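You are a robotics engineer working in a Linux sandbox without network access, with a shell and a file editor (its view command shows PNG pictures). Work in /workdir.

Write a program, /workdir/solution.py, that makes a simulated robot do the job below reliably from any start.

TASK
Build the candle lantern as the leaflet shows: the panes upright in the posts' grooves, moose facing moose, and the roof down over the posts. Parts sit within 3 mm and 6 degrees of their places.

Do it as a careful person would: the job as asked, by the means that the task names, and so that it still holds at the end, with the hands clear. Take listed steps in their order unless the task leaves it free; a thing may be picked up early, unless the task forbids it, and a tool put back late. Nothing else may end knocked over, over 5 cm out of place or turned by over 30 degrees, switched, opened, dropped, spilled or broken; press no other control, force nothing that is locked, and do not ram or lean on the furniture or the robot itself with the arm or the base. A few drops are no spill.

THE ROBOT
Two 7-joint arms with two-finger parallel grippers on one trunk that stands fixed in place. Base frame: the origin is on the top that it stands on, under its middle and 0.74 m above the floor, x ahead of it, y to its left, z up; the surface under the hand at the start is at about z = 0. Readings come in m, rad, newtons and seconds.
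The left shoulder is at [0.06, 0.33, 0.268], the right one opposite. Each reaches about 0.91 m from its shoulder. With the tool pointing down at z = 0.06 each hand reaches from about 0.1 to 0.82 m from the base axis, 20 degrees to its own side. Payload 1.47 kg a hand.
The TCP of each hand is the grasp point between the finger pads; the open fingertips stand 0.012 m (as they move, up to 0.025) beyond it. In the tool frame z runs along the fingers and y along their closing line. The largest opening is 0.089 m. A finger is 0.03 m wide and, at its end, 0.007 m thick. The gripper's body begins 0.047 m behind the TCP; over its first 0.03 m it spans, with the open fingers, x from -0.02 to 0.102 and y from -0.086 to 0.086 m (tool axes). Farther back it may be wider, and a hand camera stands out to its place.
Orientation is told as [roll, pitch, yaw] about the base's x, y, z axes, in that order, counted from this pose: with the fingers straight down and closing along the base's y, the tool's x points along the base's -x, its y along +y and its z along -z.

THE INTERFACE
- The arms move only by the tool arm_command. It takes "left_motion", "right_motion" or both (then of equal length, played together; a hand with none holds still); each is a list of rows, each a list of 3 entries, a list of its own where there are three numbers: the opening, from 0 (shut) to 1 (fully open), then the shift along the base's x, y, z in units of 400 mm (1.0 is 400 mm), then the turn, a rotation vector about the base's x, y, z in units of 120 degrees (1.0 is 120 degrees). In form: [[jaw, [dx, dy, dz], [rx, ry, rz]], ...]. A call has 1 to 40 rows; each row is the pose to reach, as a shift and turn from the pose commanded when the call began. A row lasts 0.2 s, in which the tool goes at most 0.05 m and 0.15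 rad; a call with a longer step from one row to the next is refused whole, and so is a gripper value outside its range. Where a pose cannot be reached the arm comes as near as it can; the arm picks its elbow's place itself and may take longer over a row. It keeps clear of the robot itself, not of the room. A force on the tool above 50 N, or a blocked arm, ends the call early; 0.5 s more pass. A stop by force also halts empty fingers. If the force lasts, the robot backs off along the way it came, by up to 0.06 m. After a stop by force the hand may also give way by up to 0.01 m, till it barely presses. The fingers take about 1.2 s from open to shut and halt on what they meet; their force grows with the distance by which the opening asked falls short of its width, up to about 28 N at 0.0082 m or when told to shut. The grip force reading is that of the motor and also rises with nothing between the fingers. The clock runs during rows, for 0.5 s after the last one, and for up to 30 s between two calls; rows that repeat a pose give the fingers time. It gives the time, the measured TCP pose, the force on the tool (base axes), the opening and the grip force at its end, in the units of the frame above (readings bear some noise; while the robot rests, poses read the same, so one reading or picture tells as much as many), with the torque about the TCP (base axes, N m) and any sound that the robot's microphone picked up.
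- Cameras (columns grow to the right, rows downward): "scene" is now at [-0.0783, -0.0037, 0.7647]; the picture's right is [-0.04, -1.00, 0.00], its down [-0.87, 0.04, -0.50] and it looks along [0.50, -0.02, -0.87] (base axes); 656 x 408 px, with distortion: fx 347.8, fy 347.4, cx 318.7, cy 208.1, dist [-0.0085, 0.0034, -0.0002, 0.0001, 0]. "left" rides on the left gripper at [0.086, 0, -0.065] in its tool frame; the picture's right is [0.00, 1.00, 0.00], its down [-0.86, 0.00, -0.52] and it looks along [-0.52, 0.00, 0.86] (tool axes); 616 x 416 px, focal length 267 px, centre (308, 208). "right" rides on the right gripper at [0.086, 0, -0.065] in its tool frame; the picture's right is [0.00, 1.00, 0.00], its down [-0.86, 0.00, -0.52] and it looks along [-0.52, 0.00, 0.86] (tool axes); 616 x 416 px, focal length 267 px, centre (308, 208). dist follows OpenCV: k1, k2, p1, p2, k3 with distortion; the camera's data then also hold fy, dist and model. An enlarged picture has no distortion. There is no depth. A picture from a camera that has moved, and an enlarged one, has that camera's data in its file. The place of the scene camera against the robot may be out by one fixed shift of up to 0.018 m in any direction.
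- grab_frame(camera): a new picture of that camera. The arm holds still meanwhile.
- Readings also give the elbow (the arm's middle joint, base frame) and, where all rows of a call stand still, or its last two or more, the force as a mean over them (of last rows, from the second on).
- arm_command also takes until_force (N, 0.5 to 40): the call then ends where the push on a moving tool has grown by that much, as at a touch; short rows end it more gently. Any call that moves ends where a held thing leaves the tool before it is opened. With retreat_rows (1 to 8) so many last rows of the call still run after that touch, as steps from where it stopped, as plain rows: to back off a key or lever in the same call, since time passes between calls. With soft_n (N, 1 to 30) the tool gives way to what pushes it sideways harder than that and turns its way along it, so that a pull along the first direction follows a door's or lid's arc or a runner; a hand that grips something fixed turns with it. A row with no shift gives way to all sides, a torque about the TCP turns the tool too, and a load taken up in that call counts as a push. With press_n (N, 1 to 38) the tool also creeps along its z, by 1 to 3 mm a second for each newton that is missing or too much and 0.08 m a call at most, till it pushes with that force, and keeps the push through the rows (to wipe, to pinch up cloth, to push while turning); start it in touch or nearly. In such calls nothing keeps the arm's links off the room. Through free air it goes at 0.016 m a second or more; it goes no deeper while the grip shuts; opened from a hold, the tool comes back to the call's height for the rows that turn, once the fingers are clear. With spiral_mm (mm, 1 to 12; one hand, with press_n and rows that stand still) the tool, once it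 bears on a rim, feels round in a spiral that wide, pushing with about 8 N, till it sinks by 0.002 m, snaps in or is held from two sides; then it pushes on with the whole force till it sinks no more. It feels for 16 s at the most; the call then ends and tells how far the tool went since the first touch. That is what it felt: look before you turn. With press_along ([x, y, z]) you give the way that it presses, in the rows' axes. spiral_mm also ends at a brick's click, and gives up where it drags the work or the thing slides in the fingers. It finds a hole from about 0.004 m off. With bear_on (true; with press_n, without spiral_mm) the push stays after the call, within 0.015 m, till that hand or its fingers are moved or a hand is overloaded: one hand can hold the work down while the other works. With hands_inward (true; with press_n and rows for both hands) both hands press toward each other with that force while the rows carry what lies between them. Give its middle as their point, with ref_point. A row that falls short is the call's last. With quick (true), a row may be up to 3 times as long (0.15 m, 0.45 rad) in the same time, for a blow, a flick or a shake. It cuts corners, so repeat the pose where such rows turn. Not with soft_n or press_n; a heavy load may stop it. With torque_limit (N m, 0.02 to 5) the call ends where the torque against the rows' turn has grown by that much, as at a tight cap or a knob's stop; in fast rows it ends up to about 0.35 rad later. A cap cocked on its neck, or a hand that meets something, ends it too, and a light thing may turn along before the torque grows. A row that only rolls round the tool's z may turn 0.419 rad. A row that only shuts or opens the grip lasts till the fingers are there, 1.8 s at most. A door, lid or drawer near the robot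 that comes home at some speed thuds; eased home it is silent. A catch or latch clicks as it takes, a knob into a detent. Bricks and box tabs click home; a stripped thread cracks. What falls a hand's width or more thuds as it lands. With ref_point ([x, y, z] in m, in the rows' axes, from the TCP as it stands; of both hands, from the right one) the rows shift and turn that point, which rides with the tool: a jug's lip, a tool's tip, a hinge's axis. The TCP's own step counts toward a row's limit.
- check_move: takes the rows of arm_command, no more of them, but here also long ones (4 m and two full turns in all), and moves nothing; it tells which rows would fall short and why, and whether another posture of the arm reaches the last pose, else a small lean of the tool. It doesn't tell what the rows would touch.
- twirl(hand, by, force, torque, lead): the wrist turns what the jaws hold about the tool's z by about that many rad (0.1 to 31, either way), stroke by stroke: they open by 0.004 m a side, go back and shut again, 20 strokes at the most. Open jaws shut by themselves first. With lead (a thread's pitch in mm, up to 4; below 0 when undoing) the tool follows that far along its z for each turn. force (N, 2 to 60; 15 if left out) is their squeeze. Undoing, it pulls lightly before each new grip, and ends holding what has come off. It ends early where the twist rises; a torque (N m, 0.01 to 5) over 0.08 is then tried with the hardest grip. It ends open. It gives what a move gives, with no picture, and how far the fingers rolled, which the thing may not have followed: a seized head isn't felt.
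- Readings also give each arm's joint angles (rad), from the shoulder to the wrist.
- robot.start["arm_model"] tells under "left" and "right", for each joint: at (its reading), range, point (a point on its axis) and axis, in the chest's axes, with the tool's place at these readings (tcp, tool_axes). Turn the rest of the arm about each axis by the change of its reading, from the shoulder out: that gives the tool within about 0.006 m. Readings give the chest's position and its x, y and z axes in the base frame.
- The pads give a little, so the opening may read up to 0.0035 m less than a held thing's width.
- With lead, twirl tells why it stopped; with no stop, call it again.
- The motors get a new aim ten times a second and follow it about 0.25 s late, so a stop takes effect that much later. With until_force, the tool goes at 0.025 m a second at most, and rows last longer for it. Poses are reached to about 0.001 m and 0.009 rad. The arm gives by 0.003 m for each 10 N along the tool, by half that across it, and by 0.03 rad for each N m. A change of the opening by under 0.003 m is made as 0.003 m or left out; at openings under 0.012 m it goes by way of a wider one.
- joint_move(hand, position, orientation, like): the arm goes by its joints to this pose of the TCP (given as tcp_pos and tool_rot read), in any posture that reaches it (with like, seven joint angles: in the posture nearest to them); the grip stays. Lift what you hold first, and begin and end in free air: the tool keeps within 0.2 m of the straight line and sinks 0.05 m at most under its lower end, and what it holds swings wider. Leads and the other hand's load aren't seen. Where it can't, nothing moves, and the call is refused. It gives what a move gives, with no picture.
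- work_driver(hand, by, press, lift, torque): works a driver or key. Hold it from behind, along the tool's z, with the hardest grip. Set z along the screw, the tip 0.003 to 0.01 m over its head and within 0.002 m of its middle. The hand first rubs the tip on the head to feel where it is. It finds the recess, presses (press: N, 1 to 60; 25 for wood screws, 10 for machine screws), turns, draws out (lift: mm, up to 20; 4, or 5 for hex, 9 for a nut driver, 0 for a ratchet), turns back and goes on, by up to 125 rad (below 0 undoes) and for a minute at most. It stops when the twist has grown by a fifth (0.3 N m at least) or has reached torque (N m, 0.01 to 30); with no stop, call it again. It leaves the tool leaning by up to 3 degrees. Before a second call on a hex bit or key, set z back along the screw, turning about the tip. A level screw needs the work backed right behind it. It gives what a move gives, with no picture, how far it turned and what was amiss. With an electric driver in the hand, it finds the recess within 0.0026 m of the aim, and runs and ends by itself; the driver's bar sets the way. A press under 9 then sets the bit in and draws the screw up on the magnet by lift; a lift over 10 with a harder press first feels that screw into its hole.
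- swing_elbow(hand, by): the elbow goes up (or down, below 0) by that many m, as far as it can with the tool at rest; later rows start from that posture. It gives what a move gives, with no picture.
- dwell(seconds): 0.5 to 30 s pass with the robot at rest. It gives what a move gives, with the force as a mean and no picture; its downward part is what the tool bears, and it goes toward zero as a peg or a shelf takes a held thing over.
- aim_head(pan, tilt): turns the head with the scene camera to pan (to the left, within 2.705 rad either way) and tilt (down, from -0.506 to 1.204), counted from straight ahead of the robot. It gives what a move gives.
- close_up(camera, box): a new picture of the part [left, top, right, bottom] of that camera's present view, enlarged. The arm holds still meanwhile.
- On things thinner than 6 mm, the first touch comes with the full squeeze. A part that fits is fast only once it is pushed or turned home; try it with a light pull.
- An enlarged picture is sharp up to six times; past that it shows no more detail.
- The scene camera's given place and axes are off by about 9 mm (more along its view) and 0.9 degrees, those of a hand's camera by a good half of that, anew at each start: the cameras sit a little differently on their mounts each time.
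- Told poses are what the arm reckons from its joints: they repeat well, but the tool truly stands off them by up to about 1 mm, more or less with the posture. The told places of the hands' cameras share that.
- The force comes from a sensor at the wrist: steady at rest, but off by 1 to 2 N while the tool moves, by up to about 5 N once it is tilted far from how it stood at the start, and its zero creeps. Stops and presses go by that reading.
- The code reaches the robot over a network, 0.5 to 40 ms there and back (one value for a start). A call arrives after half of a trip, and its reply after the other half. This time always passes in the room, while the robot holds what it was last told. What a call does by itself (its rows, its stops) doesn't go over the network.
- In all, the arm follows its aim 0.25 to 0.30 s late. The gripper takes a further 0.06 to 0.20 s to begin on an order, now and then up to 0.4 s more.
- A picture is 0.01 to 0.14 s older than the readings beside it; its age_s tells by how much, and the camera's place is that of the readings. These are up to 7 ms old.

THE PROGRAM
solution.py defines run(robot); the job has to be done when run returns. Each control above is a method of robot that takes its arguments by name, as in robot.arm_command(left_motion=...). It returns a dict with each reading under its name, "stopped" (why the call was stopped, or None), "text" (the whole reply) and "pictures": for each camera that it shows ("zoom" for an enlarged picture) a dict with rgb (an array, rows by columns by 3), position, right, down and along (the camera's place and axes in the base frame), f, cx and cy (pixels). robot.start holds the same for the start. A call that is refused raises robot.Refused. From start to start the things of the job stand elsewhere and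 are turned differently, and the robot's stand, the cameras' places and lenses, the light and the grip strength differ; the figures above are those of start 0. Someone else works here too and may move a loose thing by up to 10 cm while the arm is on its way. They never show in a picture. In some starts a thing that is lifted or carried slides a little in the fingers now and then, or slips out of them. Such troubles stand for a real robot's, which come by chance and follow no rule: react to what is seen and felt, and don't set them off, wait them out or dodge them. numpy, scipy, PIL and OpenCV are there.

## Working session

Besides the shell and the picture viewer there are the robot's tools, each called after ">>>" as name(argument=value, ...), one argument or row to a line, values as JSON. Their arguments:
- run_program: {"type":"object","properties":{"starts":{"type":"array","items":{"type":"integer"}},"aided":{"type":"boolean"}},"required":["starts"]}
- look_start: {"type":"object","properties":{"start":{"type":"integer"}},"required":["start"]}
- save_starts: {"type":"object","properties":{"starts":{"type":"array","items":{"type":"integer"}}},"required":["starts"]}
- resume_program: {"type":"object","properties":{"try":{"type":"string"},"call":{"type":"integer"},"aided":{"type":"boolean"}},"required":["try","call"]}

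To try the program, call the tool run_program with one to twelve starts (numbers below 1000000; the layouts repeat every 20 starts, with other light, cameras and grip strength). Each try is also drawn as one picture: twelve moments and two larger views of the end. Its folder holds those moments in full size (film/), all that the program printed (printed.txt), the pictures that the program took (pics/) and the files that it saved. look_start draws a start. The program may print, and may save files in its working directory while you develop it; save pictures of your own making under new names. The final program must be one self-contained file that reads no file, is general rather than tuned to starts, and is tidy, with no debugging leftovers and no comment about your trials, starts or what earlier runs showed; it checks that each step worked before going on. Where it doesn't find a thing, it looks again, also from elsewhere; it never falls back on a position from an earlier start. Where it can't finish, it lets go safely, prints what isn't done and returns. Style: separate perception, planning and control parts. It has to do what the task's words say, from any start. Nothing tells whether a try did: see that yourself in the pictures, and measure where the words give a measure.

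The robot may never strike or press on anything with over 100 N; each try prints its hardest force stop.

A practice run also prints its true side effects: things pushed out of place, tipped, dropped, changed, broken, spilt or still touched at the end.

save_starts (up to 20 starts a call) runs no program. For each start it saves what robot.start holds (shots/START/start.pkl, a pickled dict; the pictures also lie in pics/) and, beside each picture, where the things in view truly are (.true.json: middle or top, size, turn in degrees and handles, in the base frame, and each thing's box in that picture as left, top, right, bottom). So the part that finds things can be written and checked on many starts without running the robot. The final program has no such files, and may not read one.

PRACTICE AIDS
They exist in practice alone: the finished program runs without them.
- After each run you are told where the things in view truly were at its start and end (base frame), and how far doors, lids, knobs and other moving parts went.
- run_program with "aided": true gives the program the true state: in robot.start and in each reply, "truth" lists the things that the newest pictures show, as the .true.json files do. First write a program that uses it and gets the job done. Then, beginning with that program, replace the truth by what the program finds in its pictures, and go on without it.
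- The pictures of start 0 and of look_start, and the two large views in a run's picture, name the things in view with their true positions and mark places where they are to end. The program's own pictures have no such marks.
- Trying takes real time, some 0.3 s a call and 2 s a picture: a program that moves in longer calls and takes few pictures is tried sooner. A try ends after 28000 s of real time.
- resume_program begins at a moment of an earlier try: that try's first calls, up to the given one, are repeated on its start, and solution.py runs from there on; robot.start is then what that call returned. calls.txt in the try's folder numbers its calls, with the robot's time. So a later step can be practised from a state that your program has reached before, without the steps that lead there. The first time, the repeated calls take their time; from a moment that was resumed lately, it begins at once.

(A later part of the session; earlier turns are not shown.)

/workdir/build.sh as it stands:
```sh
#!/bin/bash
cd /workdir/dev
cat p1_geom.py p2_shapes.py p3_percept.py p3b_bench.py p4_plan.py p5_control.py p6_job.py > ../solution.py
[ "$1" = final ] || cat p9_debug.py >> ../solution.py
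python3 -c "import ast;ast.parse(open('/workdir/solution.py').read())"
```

```bash
cd /workdir; cat dev/p5_control.py dev/p9_debug.py
```

```text
# ======================================================================================
# Control: the arms and the cameras
# ======================================================================================

SHIFT_UNIT, TURN_UNIT, MOST_ROWS = 0.4, np.radians(120), 40


class Setback(Exception):
    """A step did not work; the job takes stock and tries again."""


class FallsShort(Setback):
    """An arm did not get as far as it was told."""


class Arm:
    """One arm with its gripper and its camera."""

    def __init__(self, robot, side, bench):
        self.robot, self.side, self.bench = robot, side, bench
        self.hand = Thing(HAND, np.eye(4))
        self.load = self.origin = None
        self.note(robot.start)
        self.aim, self.opening = self.hand.pose, min(self.width, FULL_OPENING)
        self.lens = Camera.of_picture(robot.start["pictures"][side])
        self.mount = CAMERA_MOUNT

    def note(self, reply):
        turn = Rotation.from_euler("xyz", reply[f"{self.side}_tool_rot"]).as_rotvec()
        self.hand.place = pose(reply[f"{self.side}_tcp_pos"], turn)
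        self.width = reply[f"{self.side}_grip_width"]
        self.force = reply[f"{self.side}_force"][2]
        self.joints = reply[f"{self.side}_joint angles"]

    @property
    def roll(self):
        """The wrist's angle, which the elbow may carry a little beyond the usual range."""
        by_joint = np.pi + (self.joints[6] if self.side == "left" else -self.joints[6])
        return by_joint + wrap(wrist_angle(self.side, self.aim) - by_joint)

    def rows(self, poses):
        rows, last = [], np.zeros(3)
        for T in poses:
            turn = turn_between(self.aim, T)
            turn = min((turn + k * 2 * np.pi * unit(turn) for k in (-1, 0, 1)),
                       key=lambda other: np.linalg.norm(other - last))
            shift = T[:3, 3] - self.aim[:3, 3]
            rows.append([self.opening / FULL_OPENING, (shift / SHIFT_UNIT).tolist(), (turn / TURN_UNIT).tolist()])
            last = turn
        return rows

    def can_follow(self, poses):
        try:
            return "fall short" not in self.robot.check_move(**{f"{self.side}_motion": self.rows(poses)})["text"]
        except self.robot.Refused:
            return False

    def follow(self, poses, guard=None):
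        """Goes through the poses.  Returns False if a touch of `guard` newtons ended that early."""
        options = {"until_force": guard} if guard else {}
        for first in range(0, len(poses), MOST_ROWS):
            piece = poses[first:first + MOST_ROWS]
            reply = self.robot.arm_command(**{f"{self.side}_motion": self.rows(piece)}, **options)
            self.note(reply)
            astray = (reply["stopped"] or distance(piece[-1], self.hand.pose) > 2 * MM
                      or np.linalg.norm(turn_between(piece[-1], self.hand.pose)) > 0.012)
            self.aim = blend(piece[-1], self.hand.pose, 1.0 if astray else 0.2)
            self.check_load()
            if reply["stopped"]:
                if guard:
                    return False
                raise Setback(f"the {self.side} arm was stopped: {reply['stopped']}")
            if astray and "out of reach" in reply["text"]:
                raise FallsShort(f"the {self.side} arm falls short")
        return True

    def free_elbow(self):
        """Backs off and swings the elbow over the top, which takes a folded arm away from the trunk."""
        self.go(shifted(self.aim, (0, 0, 0.04)), step=0.008)
        for by in (0.2, -0.14):
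            self.note(self.robot.swing_elbow(hand=self.side, by=by))

    def check_load(self):
        if self.load and self.width < HANDLING[self.load.shape].width / 2:
            lost, self.load = self.load, None
            self.bench.lose(lost)
            raise Setback(f"the {lost.shape.name} slipped out of the fingers")

    def go(self, goal, step=0.035, turn_step=0.12, guard=None):
        return self.follow(straight(self.aim, goal, step, turn_step), guard)

    def settle(self, goal, within=0.7 * MM):
        """Goes to the goal and takes out what the arm's friction leaves of the way.  Returns False
        if it touched something."""
        if not self.go(goal, step=0.005, guard=4):
            return False
        for _ in range(2):
            miss = (goal - self.hand.pose)[:3, 3] * (1, 1, 0)
            if np.linalg.norm(miss) > within:
                self.follow([shifted(self.aim, miss)] * 2)
        return True

    def can_work_at(self, hands, margin):
        """Whether the arm gets to these poses, one after the other, with this much to spare."""
        way, roll = [self.aim], self.roll
        for hand in hands:
            above = at_height(hand, 0.28)
            way += crossing(self.side, way[-1], roll, above, 0.15, 0.7)
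            way += [shifted(hand, shift) for shift in square(margin, 0)] + [above]
            roll = wrist_angle(self.side, above)
        return self.can_follow(way[1:])

    def way_to(self, goal):
        """A way up, across above everything and down to the goal; None if the arm has none."""
        load = [apply(self.load.place, self.load.shape.skeleton[::3])] if self.load else []
        things = self.bench.things(but=[self.load] + self.bench.fixtures[:1])
        hangs = max((self.aim[2, 3] - apply(self.aim, points)[:, 2].min() for points in load), default=0)
        least = safe_height(crossing(self.side, self.aim, self.roll, goal), max(HOVER, POST_TOP + SLIDE_ROOM + hangs),
                            round(self.width, 3), things, load)
        for height in (least, least + 0.08):
            way = [self.aim]
            if self.aim[2, 3] < height - 2 * MM:
                way += straight(self.aim, at_height(self.aim, height), 0.035)
                way += way[-1:]
            way += crossing(self.side, way[-1], self.roll, at_height(goal, max(height, goal[2, 3])))
            if distance(way[-1], goal) > 0.1 * MM:
                way += way[-1:] + straight(way[-1], goal, 0.025)
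            if self.can_follow(way[:0:-(len(way) // MOST_ROWS + 1)][::-1]):
                return way[1:]
        return None

    def visit(self, choices):
        """Goes to the first of these poses that the arm can reach.  Returns whether there was one."""
        for goal in choices[:12]:
            way = self.way_to(goal)
            if way:
                return self.follow(way)
        return False

    def travel(self, goal):
        if not self.visit([goal]):
            raise Setback(f"the {self.side} arm finds no way")

    def park(self):
        if distance(self.aim, PARKED[self.side]) > 0.02:
            self.travel(PARKED[self.side])

    def set_opening(self, opening):
        self.opening = opening
        self.follow([self.aim] * 2)

    def look(self, points):
        """An enlarged picture of these points."""
        box = self.lens.at(self.hand.pose @ self.mount).box_round(points)
        picture = self.robot.close_up(camera=self.side, box=box)["pictures"]["zoom"]
        camera = Camera.of_picture(picture)
        hand = camera.pose @ inverse(CAMERA_MOUNT)
        hand[:3, 3] = self.hand.pose[:3, 3]
        self.hand.place = hand
        return View(picture["rgb"], camera.at(hand @ self.mount), hand, round(self.width, 3))

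    def look_at(self, *things, margin=0.012):
        points = np.vstack([thing.points()[::2] for thing in things])
        return self.look(np.vstack([points + shift for shift in square(margin, 0)]))


class Head:
    """The scene camera, which stays aimed at the bench."""

    def __init__(self, robot):
        self.robot = robot
        self.correction = np.eye(4)
        self.lens = None

    def aim(self, pan, tilt):
        self.robot.aim_head(pan=pan, tilt=tilt)
        self.lens = Camera.of_picture(self.robot.grab_frame(camera="scene")["pictures"]["scene"])

    def look(self, points):
        box = self.lens.at(self.lens.pose @ self.correction).box_round(points)
        picture = self.robot.close_up(camera="scene", box=box)["pictures"]["zoom"]
        camera = Camera.of_picture(picture)
        return View(picture["rgb"], camera.at(camera.pose @ self.correction))

    def look_at_bench(self):
        return self.look([(x, y, z) for x, z in ((-0.03, 0), (0.62, 0.14)) for y in (-0.46, 0.46)])


# ---------------- DEBUG (dev only) ----------------
import re as _re, time as _time, pickle as _pickle, sys as _sys
np.set_printoptions(suppress=True, precision=2, linewidth=200)
_LOG = open('log.txt', 'w'); _N = [0]; _T0 = _time.time(); _TRUTH = {}; _CALLS = [0]
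def _log(*a): print('%4.0f c%d' % (_time.time() - _T0, _CALLS[0]), *a, file=_LOG, flush=True)
def _p(T): return '%s y%.1f r%s' % ((T[:3, 3] * 1e3).round(1), np.degrees(yaw_of(T)), (np.array([-T[1, 2], T[0, 2]]) * 1e3).round(0))
_best = EdgeFit.best
def _best2(self):
    f = _best(self); v = self.view
    if not hasattr(v, 'number'): v.number = _N[0]; _N[0] += 1; v.drawn = v.rgb.astype(np.uint8).copy(); v.lines = 0
    P, N = visible_edges(v.camera, self.shape, f.pose, self.blockers, 2000)
    if len(P):
        uv = v.camera.pixels(apply(f.pose, P)); found = v.nearest_edges(uv, N, 1.5)[1]
        for (a, b), ok in zip(np.rint(uv).astype(int), found): v.drawn[b, a] = (0, 255, 255) if ok else (0, 0, 255)
    v.lines += 1
    cv2.putText(v.drawn, '%d %s %.2f' % (v.number, self.shape.name, f.support), (4, 13 * v.lines), 0, .4, (255, 255, 255), 1)
    cv2.imwrite('v%03d.png' % v.number, v.drawn[..., ::-1])
    d = inverse(self.frame) @ f.pose @ inverse(self.inner)
    _log('   fit v%d %s s%.2f n%d' % (v.number, self.shape.name, f.support, len(P)), _p(f.pose), 'd', (d[:3, 3] * 1e3).round(1), (Rotation.from_matrix(d[:3, :3]).as_rotvec() * 1e3).round(0))
    _pickle.dump(dict(rgb=v.rgb.astype(np.uint8), cam=(v.camera.pose, v.camera.f, v.camera.centre, v.camera.size), hand=v.hand, opening=v.opening, name=self.shape.name, guess=self.frame @ self.inner, frame=self.frame, spread=self.spread, pose=f.pose,
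        blockers=[(s.normals, s.offsets) for s in self.blockers]), open('v%03d_%d.pkl' % (v.number, v.lines), 'wb')) if v.lines < 4 else None
    return f
EdgeFit.best = _best2
class _Spy:
    def __init__(s, r): s.r = r; s.start = r.start; s.Refused = r.Refused
    def __getattr__(s, n):
        def call(**k):
            try: r = getattr(s.r, n)(**k)
            except s.r.Refused as e:
                _log('REFUSED', n, e); raise
            _CALLS[0] += 1
            if n == 'close_up' and 'truth' in r:
                for arm in _JOB[0].arms.values():
                    if arm.load:
                        ts = [t for t in r['truth'] if np.linalg.norm(np.array(t['centre']) - arm.hand.pose[:3, 3]) < 0.085]
                        for t in ts: _log('   TRUE in hand', t['name'], apply(inverse(arm.hand.pose), t['centre']) * 1e3, 'tilt', t.get('tilt'), 'yaw', round(np.degrees(wrap(np.radians(t['yaw']) - yaw_of(arm.hand.pose)))))
            if n == 'arm_command':
                for h in ('left', 'right'):
                    if h + '_motion' in k:
                        _log(' ', h[0], len(k[h + '_motion']), 'g%s' % k['until_force'] if 'until_force' in k else '', 't%.1f' % r['t'], (np.array(r[h + '_tcp_pos']) * 1e3).round(1), r[h + '_tool_rot'], 'F', r[h + '_force'], 'w', r[h + '_grip_width'], ('STOP ' + str(r['stopped']) + ' || ' + ('' if 'as much as was asked' in r['stopped'] else r['text'][:600].replace('\n', ' '))) if r['stopped'] else '', 'SHORT' if 'short' in r['text'] else '')
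                for l in r['text'].split('\n'):
                    if 'sound' in l or 'heard' in l or 'short' in l: _log('    TEXT', l[:300])
            elif n == 'check_move':
                if 'fall short' in r['text']: _log('  check', _re.sub(r'row [0-9, ]+ ', '', r['text'][:400].replace('\n', ' '))[:200])
            elif n not in ('close_up', 'grab_frame'): _log(' ', n, r.get('stopped'))
            return r
        return call
def _trace(cls, name):
    f = getattr(cls, name)
    def g(*a, **k):
        _log(name.upper(), *[x.side if isinstance(x, Arm) else x.shape.name if isinstance(x, Thing) else '' for x in a[1:]])
        try: r = f(*a, **k)
        except Setback as e:
            if not hasattr(e, 'told'): e.told = 1; _log('SETBACK', e)
            raise
        if name == 'calibrate': d = inverse(CAMERA_MOUNT) @ a[1].mount; _log('mount', d[:3, 3] * 1e3, Rotation.from_matrix(d[:3, :3]).as_rotvec() * 1e3, _p(a[0].bench.base.pose))
        if name == 'choose': _log('plan %.2f' % r.cost, r.side, _p(r.pick), _p(r.put))
        if name in ('measure_load', 'feel_pane'): _log('grip', _p(a[1].load.place))
        if name == 'insert': _log('inserted', r, _p(inverse(a[0].bench.base.pose) @ a[1].load.pose) if a[1].load else '')
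        return r
    setattr(cls, name, g)
for _n, _f in list(vars(Job).items()):
    if callable(_f) and _n not in ('__init__', 'use', 'next_step', 'posts_near', 'run', 'measure_seat', 'is_seated', 'holder', 'missing', 'work'): _trace(Job, _n)
_cal = calibrate_mount
def calibrate_mount(*a):
    r = _cal(*a); _log('   errors', r[2] * 1e3); return r
_JOB = []; _init = Job.__init__
def _init2(s, r): _JOB.append(s); _init(s, r)
Job.__init__ = _init2
_SNAP = True
def _snapshot(robot):
    job = _JOB[0]
    if not job.next_step(): return
    v = job.head.look_at_bench()
    _pickle.dump(dict(rgb=v.rgb.astype(np.uint8), cam=(v.camera.pose, v.camera.f, v.camera.centre, v.camera.size), things=[(t.shape.name, t.pose) for t in job.bench.things()]), open('end.pkl', 'wb'))
_run = run
def run(robot):
    _run(_Spy(robot))
    if _SNAP: _snapshot(robot)
    print('real %.0fs, %d calls' % (_time.time() - _T0, _CALLS[0]))
```

```bash
cd /workdir; cat dev/p6_job.py
```

```text
# ======================================================================================
# The job
# ======================================================================================

MOST_ATTEMPTS, MOST_SETBACKS_IN_A_ROW = 20, 3


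class Job:
    def __init__(self, robot):
        self.robot, self.bench, self.head = robot, Bench(), Head(robot)
        self.arms = {side: Arm(robot, side, self.bench) for side in SHOULDERS}
        self.busy = "left"
        self.failed = []     # (side, hand pose) of picks and puts that did not work

    def use(self, side):
        """The arm of this side, once the other one is out of its way."""
        for other, arm in self.arms.items():
            if other != side:
                arm.park()
        self.busy = side
        return self.arms[side]

    # ---- getting to know the bench ----

    def survey(self):
        for arm in self.arms.values():
            arm.park()
        for pan, tilt in ((0, 1.1), (0.15, 1.0), (-0.15, 1.2)):
            self.head.aim(pan, tilt)
            view = self.head.look_at_bench()
            lacking = self.bench.discover(view)
            if not lacking:
                return view
        raise Setback("not found: " + ", ".join(lacking))

    def calibrate(self, arm, slack):
        """Learns where the hand's camera sits from pictures of the base, and measures the base."""
        base, views, sightings = self.bench.base, [], []
        for choices in calibration_poses(arm.side, base.pose):
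            if not arm.visit(choices):
                continue
            view = arm.look_at(base, margin=0.02 if sightings else slack + 0.02)
            if not sightings and not self.bench.follow(view, base, slack + 0.015, least=0.3):
                continue
            fit = base_in_camera(view, base.pose, 0.014, 0.014, self.bench.blockers(view, base))
            if fit.support > GOOD_FIT:
                views.append(view)
                sightings.append((view.hand, fit.pose))
                arm.mount, base.place, _ = calibrate_mount(sightings, CAMERA_MOUNT)
        if len(views) < 3:
            raise Setback("the base is not where it was seen")
        sightings = []
        for view in views:
            view.camera = view.camera.at(view.hand @ arm.mount)
            fit = base_in_camera(view, base.pose, 0.002, 0.003, self.bench.blockers(view, base))
            sightings.append((view.hand, fit.pose))
        arm.mount, base.place, errors = calibrate_mount(sightings, CAMERA_MOUNT)
        if errors.max() > 2 * MM:
            raise Setback("the pictures of the base disagree")

    def prepare(self):
        overview = self.survey()
        base = self.bench.base
        close = self.head.look(apply(base.pose, square(BASE_HALF + 0.02, 0.01)))
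        seen = base_in_camera(close, base.pose, 0.008, 0.04, self.bench.blockers(close, base))
        self.calibrate(self.use("right"), 0.04)
        if seen.support > GOOD_FIT:
            camera = base.pose @ inverse(seen.pose)
            self.head.correction = inverse(self.head.lens.pose) @ camera
            measured = base.place
            if self.bench.discover(View(overview.rgb, overview.camera.at(camera))):
                raise Setback("the bench looks different")
            self.bench.base.place = measured
        self.calibrate(self.use("left"), 0.01)

    def take_stock(self):
        """Looks the bench over for things that were moved."""
        for arm in self.arms.values():
            arm.park()
        view, bench = self.head.look_at_bench(), self.bench
        for thing in [bench.base] + [rack for rack in bench.racks if bench.standing_in(rack)] + bench.standing_in(None):
            before = thing.place
            if bench.follow(view, thing) and bench.shift_of(thing, before) < 0.012:
                thing.place = before

    # ---- taking a part ----

    def choose(self, parts, seats, sides=None):
        """The easiest plan that the robot confirms it can reach, with room to spare if there is one."""
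        plans = plans_for(self.bench, parts, seats, sides or sorted(SHOULDERS, key=lambda side: side != self.busy))
        plans.sort(key=lambda plan: plan.cost + 4 * sum(plan.repeats(*failure) for failure in self.failed))
        for margin in (0.012, 0.003):
            out_of_reach, tried = set(), 0
            for plan in plans:
                hands = [plan.put] if plan.part.held else [plan.pick, plan.put]
                ends = {(plan.side, *hand.round(2).flat): hand for hand in hands}
                if out_of_reach & ends.keys():
                    continue
                arm = self.use(plan.side)
                if arm.can_work_at(hands, margin):
                    return plan
                out_of_reach |= {key for key, hand in ends.items() if not arm.can_work_at([hand], margin)}
                tried += 1
                if tried > 30:
                    break
        raise Setback(f"no way to reach the {parts[0].shape.name}")

    def inspect(self, arm, thing, yaw, measure):
        """Looks at a thing from close by, if need be from a second side, till `measure` accepts the
        picture.  Returns whether it did."""
        choices = vantages(arm.side, thing, yaw)
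        for _ in range(2):
            if not arm.visit(choices):
                break
            if measure(arm.look_at(thing, thing.holder or thing, margin=0.02)):
                return True
            choices = [hand for hand in choices if abs(wrap(yaw_of(hand) - yaw_of(arm.aim))) > 0.9]
        return False

    def pick(self, arm, part, hand):
        handling = HANDLING[part.shape]
        arm.opening = handling.opening
        arm.travel(shifted(hand, (0, 0, 0.055)))
        arrived = arm.go(hand, step=0.005, guard=6)
        spread = (0, 0.003, 0, 0, 0, 0.03) if part.shape in PANES else on_bench(0.003, 0.03)
        if not (arrived and self.bench.measure(arm.look_at(part), part, spread)):
            raise Setback(f"the {part.shape.name} is not between the fingers")
        arm.set_opening(0.0)
        if abs(arm.width - handling.width) > min(0.004, handling.width / 2):
            arm.set_opening(handling.opening)
            raise Setback(f"the fingers missed the {part.shape.name}")
        arm.load, arm.origin = part, Thing(part.shape, part.place, part.holder)
        part.place, part.holder = in_fingers(part.shape, inverse(arm.hand.pose) @ part.pose), arm.hand
        arm.go(shifted(arm.aim, (0, 0, 0.025)), step=0.006)

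    def fetch(self, shapes, seats):
        """Takes a part of these kinds in a way that suits one of these seats.  Returns the arm."""
        parts = [part for part in self.bench.things() if part.shape in shapes and part.holder is not self.bench.base]
        if not parts:
            raise Setback(f"the {shapes[0].name} is lost")
        plan = self.choose(parts, seats)
        arm, part = self.use(plan.side), plan.part
        arm.opening = HANDLING[part.shape].opening
        if not self.inspect(arm, part, yaw_of(plan.pick), lambda view: self.bench.measure_standing(view, part)):
            raise Setback(f"the {part.shape.name} is not where it was seen")
        if part.shape not in shapes:
            raise Setback("that pane shows the other picture")
        plan = self.choose([part], seats)
        arm = self.use(plan.side)
        self.failed.append((arm.side, plan.pick))
        self.pick(arm, part, plan.pick)
        self.failed.pop()
        return arm

    def stow(self, arm):
        """Puts the held part back where it stood, or else down on a free spot of the bench."""
        part, home = arm.load, straightened(arm.origin.pose)
        hold = inverse(part.place)
        places = [(like, arm.origin.holder) for like in like_poses(part.shape, home)]
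        places.sort(key=lambda place: strain(arm.side, place[0] @ hold))
        spots = [upright(*spot, 0, yaw_of(part.pose)) for spot in free_spots(self.bench, part, home[:2, 3])[::5]]
        for T, holder in places[:2] + [(spot, None) for spot in spots]:
            if np.isfinite(strain(arm.side, T @ hold)) and arm.visit([shifted(T @ hold, (0, 0, 0.045))]):
                arm.go(shifted(T @ hold, (0, 0, -0.004)), step=0.003, guard=5)
                if part.pose[2, 3] - T[2, 3] < 0.013:
                    return self.let_go(arm, T, holder)
        raise Setback(f"no place to put the {part.shape.name} down")

    # ---- fitting it ----

    def feel_pane(self, arm, seat, posts):
        """Touches a post's top twice with the pane's foot, to learn how far the pane has slid and
        swung.  Returns whether it hung level."""
        pane, touches, yaw = arm.load, [], yaw_of(self.bench.base.pose @ seat)
        tops = [apply(post.pose, (-0.002, -0.002, POST_LENGTH)) for post in posts]
        choices = [(top, [upright(*top, yaw) @ pose((along, 0, 0)) @ inverse(pane.place) for along in (-0.014, 0.014)])
                   for top in tops]
        top, hands = min(choices, key=lambda choice: max(strain(arm.side, hand) for hand in choice[1]))
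        for hand in hands:
            arm.go(at_height(hand, arm.aim[2, 3]), step=0.02)
            if arm.go(shifted(hand, (0, 0, -0.012)), step=0.001, guard=3):
                raise Setback("the pane does not meet the post")
            touches.append(apply(inverse(arm.hand.pose), top))
            arm.go(shifted(arm.aim, (0, 0, 0.018)), step=0.01)
        pane.place, level = felt_pane(pane.place, touches)
        return level

    def measure_load(self, arm):
        part = arm.load
        view = arm.look_at(Thing(PANE_END, part.place, arm.hand) if part.shape in PANES else part, margin=0.022)
        fit = held_part(view, part.shape, part.pose)
        if fit.support < GOOD_FIT:
            raise Setback(f"the {part.shape.name} is not as it was in the fingers")
        part.put(fit.pose, arm.hand)

    def measure_seat(self, arm, posts):
        """Measures the lantern, and returns the middle between the tops of these posts."""
        base = self.bench.base
        view = arm.look_at(base, *posts)
        if not self.bench.measure_lantern(view, 0.006):
            raise Setback("the base is not where it was seen")
        tops = []
        for post in posts:
            fit = EdgeFit(view, POST, post.pose, (0, 0, 0, 0.02, 0.02, 0.03), self.bench.blockers(view, post),
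                          post.pose @ pose((0, 0, TENON))).best()
            tops.append(apply(fit.pose if fit.support > GOOD_FIT else post.pose, (0, 0, POST_LENGTH)))
        return np.mean(tops, axis=0) if posts else None

    def posts_near(self, seat, reach):
        return [part for part in self.bench.standing_in(self.bench.base)
                if part.shape is POST and np.linalg.norm((part.place - seat)[:2, 3]) < reach]

    def insert(self, arm, seat):
        """Brings the held part down into its seat.  Returns whether it got there."""
        part, base = arm.load, self.bench.base
        is_pane = part.shape in PANES
        posts = self.posts_near(seat, 0.05) if is_pane else []
        mouth = {CANDLE: CUP_TOP, POST: BASE_TOP}.get(part.shape, POST_TOP)

        def holding(T):
            return T @ inverse(part.place)

        hover = holding(at_height(base.pose @ seat, mouth + SLIDE_ROOM))
        aside = [shifted(hover, step * unit(hover[:3, 0] * (1, 1, 0))) for step in (0.035, 0.02)]
        if not arm.visit(aside * (part.shape is ROOF) + [hover]):
            raise Setback(f"no way to bring the {part.shape.name}")
        between_tops = self.measure_seat(arm, posts)
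        if is_pane:
            if not any(self.feel_pane(arm, seat, posts) for _ in range(3)):
                raise Setback("the pane keeps moving in the fingers")
            arm.go(holding(at_height(base.pose @ seat, mouth + 0.03)), step=0.02)
        self.measure_load(arm)
        goal = base.pose @ seat
        entry = at_height(goal, mouth)
        if is_pane:
            entry[:2, 3] = between_tops[:2]
            way = pane_entry(entry)
        else:
            way = [shifted(entry, (0, 0, 0.004)), shifted(entry, (0, 0, -0.005))]
        if part.shape is ROOF:
            arm.go(holding(shifted(entry, (0, 0, 0.018))), step=0.02)
        unloaded = arm.force
        if arm.settle(holding(way[0])) and all(arm.go(holding(T), 0.0015, 0.015, guard=4 if is_pane else 6)
                                               and not (is_pane and arm.force - unloaded > 1.8) for T in way[1:]):
            above = shifted(holding(goal), (0, 0, 0.004))
            poses = straight(arm.aim, above, 0.005) if above[2, 3] < arm.aim[2, 3] else [arm.aim]
            arm.follow(poses + straight(poses[-1], shifted(above, (0, 0, -0.007)), 0.001), guard=6)
        if part.pose[2, 3] - goal[2, 3] < (0.010 if is_pane else 0.003):
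            return True
        arm.go(at_height(arm.aim, hover[2, 3]), step=0.008)
        return False

    def let_go(self, arm, T, holder):
        part, arm.load = arm.load, None
        part.put(T, holder)
        arm.set_opening(HANDLING[part.shape].opening)
        arm.go(shifted(arm.aim, (0, 0, 0.04)), step=0.012)

    def is_seated(self, view, part):
        seat = part.place
        self.bench.measure_lantern(view, 0.006)
        seen = self.bench.measure(view, part, (0.002, 0.002, 0, 0.02, 0.02, 0.04 if part.shape.period else 0))
        part.place = seat
        return seen

    def fit(self, arm, seats):
        """Sets the held part into one of these seats, and checks that it sits there."""
        part, base = arm.load, self.bench.base
        plan = self.choose([part], seats, [arm.side])
        seat = plan.seat
        for _ in range(3):
            try:
                if self.insert(arm, seat):
                    break
            except FallsShort:
                arm.free_elbow()
        else:
            self.failed.append((arm.side, plan.put))
            raise Setback(f"the {part.shape.name} does not go in")
        self.let_go(arm, base.pose @ seat, base)
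        if not self.inspect(arm, part, yaw_of(arm.aim), lambda view: self.is_seated(view, part)):
            self.bench.lose(part)
            raise Setback(f"the {part.shape.name} is not in its seat")

    # ---- the whole ----

    def next_step(self):
        """The kinds of part and the free seats of the leaflet's next step, or None at the end."""
        seated = self.bench.standing_in(self.bench.base)

        def free(seats):
            return [seat for seat in seats if all(distance(seat, part.place) > 0.01 for part in seated)]

        moose = [part for part in seated if part.shape is MOOSE]
        facing = [seat for seat in PANE_SEATS if all(not 0.01 < distance(seat, pane.place) < 0.08 for pane in moose)]
        steps = (((CANDLE,), [CANDLE_SEAT]), ((POST, PLAIN_POST), POST_SEATS), ((MOOSE,), facing),
                 ((PINE,), PANE_SEATS), ((ROOF,), [ROOF_SEAT]))
        return next(((shapes, free(seats)) for shapes, seats in steps if free(seats)), None)

    def holder(self):
        return next((arm for arm in self.arms.values() if arm.load), None)

    def work(self):
        """Does the leaflet's steps.  After a setback it takes stock; a part that will not go in twice
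        is put down and taken anew."""
        ready, setbacks = False, 0
        for _ in range(MOST_ATTEMPTS):
            try:
                if not ready:
                    self.prepare()
                    ready = True
                elif setbacks:
                    self.take_stock()
                    if self.holder() and setbacks % 2 == 0:
                        self.stow(self.holder())
                while self.next_step():
                    shapes, seats = self.next_step()
                    self.fit(self.holder() or self.fetch(shapes, seats), seats)
                    setbacks = 0
                return True
            except (Setback, self.robot.Refused) as setback:
                print("Setback:", setback)
                setbacks += 1
                if setbacks > MOST_SETBACKS_IN_A_ROW:
                    break
        return False

    def wind_up(self):
        """Puts down what a hand still holds and takes the arms away."""
        for arm in self.arms.values():
            try:
                if arm.load:
                    self.stow(arm)
                arm.park()
            except (Setback, self.robot.Refused) as setback:
                print("Setback:", setback)

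    def missing(self):
        """The names of the parts that are not in the lantern."""
        names = [shape.name for shape in (CANDLE, *[POST] * 4, *[MOOSE] * 2, *[PINE] * 2, ROOF)]
        for part in self.bench.standing_in(self.bench.base) if self.bench.base else []:
            names.remove(part.shape.name)
        return names


def run(robot):
    job = Job(robot)
    done = job.work()
    job.wind_up()
    print("The lantern is built." if done else "Not done: " + ", ".join(job.missing()))
```

```bash
cd /workdir; ./build.sh; ls runs/020_start0; cat lg ctx; cat dev/common.py; cat dev/t8.py
```

```text
calls.txt
film
film.png
hand0_20.pkl
hand0_88.pkl
hand1_20.pkl
hand1_88.pkl
pics
printed.txt
solution.py
#!/bin/bash
# lg RUN PATTERN [N] : compact log
grep -E "$2" runs/$1*/log.txt | sed -E 's/ +/ /g; s/\[ /[/g; s/STOP stopped in (row [0-9]+).*asked.*/TOUCH \1/; s/r\[-?0\. -?0\.\]//g; s/^runs\/[0-9]+_start([0-9]+)\/log.txt:/S\1/' | cut -c1-${W:-170} | tail -n ${3:-200}
#!/bin/bash
# ctx RUN PATTERN BEFORE AFTER [nth]
f=$(ls runs/$1/log.txt); n=$(grep -nE "$2" $f | sed -n ${5:-1}p | cut -d: -f1)
sed -n "$((n-$3)),$((n+$4))p" $f | sed -E 's/^ *[0-9]+ //; s/ +/ /g; s/\[ /[/g; s/STOP stopped in (row [0-9]+).*asked.*/TOUCH \1/; s/r\[-?0\. -?0\.\]//g; s/ t[0-9.]+ / /' | cut -c1-${W:-175}
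import glob,pickle,json,re,time,sys
for _f in ('p1_geom','p2_shapes','p3_percept','p3b_bench','p4_plan','p5_control'): exec(open(f'/workdir/dev/{_f}.py').read())
from PIL import Image
np.set_printoptions(suppress=True,precision=3,linewidth=200)
def overlay(view,items,blockers=(),text=''):
    im=view.rgb.astype(np.uint8).copy()
    for shape,T in items:
        P,N=visible_edges(view.camera,shape,T,blockers,2000)
        if not len(P): continue
        uv=view.camera.pixels(apply(T,P)); off,found=view.nearest_edges(uv,N,1.5)
        for (u,v),f in zip(np.rint(uv).astype(int),found): im[v:v+1,u:u+1]=(0,255,255) if f else (0,0,255)
    cv2.putText(im,text,(4,14),0,.45,(255,255,255),1)
    return im
def sheet(ims,out,cols=3):
    ims=[np.pad(i[:416,:656],((0,416-min(416,i.shape[0])),(0,0),(0,0)))[:,:616] if i.shape[1]>=616 else i for i in ims]
    while len(ims)%cols: ims.append(ims[0]*0)
    Image.fromarray(np.vstack([np.hstack(ims[i:i+cols]) for i in range(0,len(ims),cols)])).save(out)
def truth_of(S):
    return json.load(open(f'/workdir/shots/{S%20}/pics/000_scene.true.json'))['things']
def load(f):
    D=pickle.load(open(f,'rb')); v=View(D['rgb'],Camera(*D['cam']),D['hand'],D['opening']); return D,v
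exec(open('dev/common.py').read())
ims=[]
for f in sys.argv[1:]:
    D=pickle.load(open(f,'rb')); ims.append(D['rgb'])
sheet(ims,'m1.png',cols=min(len(ims),2))
```

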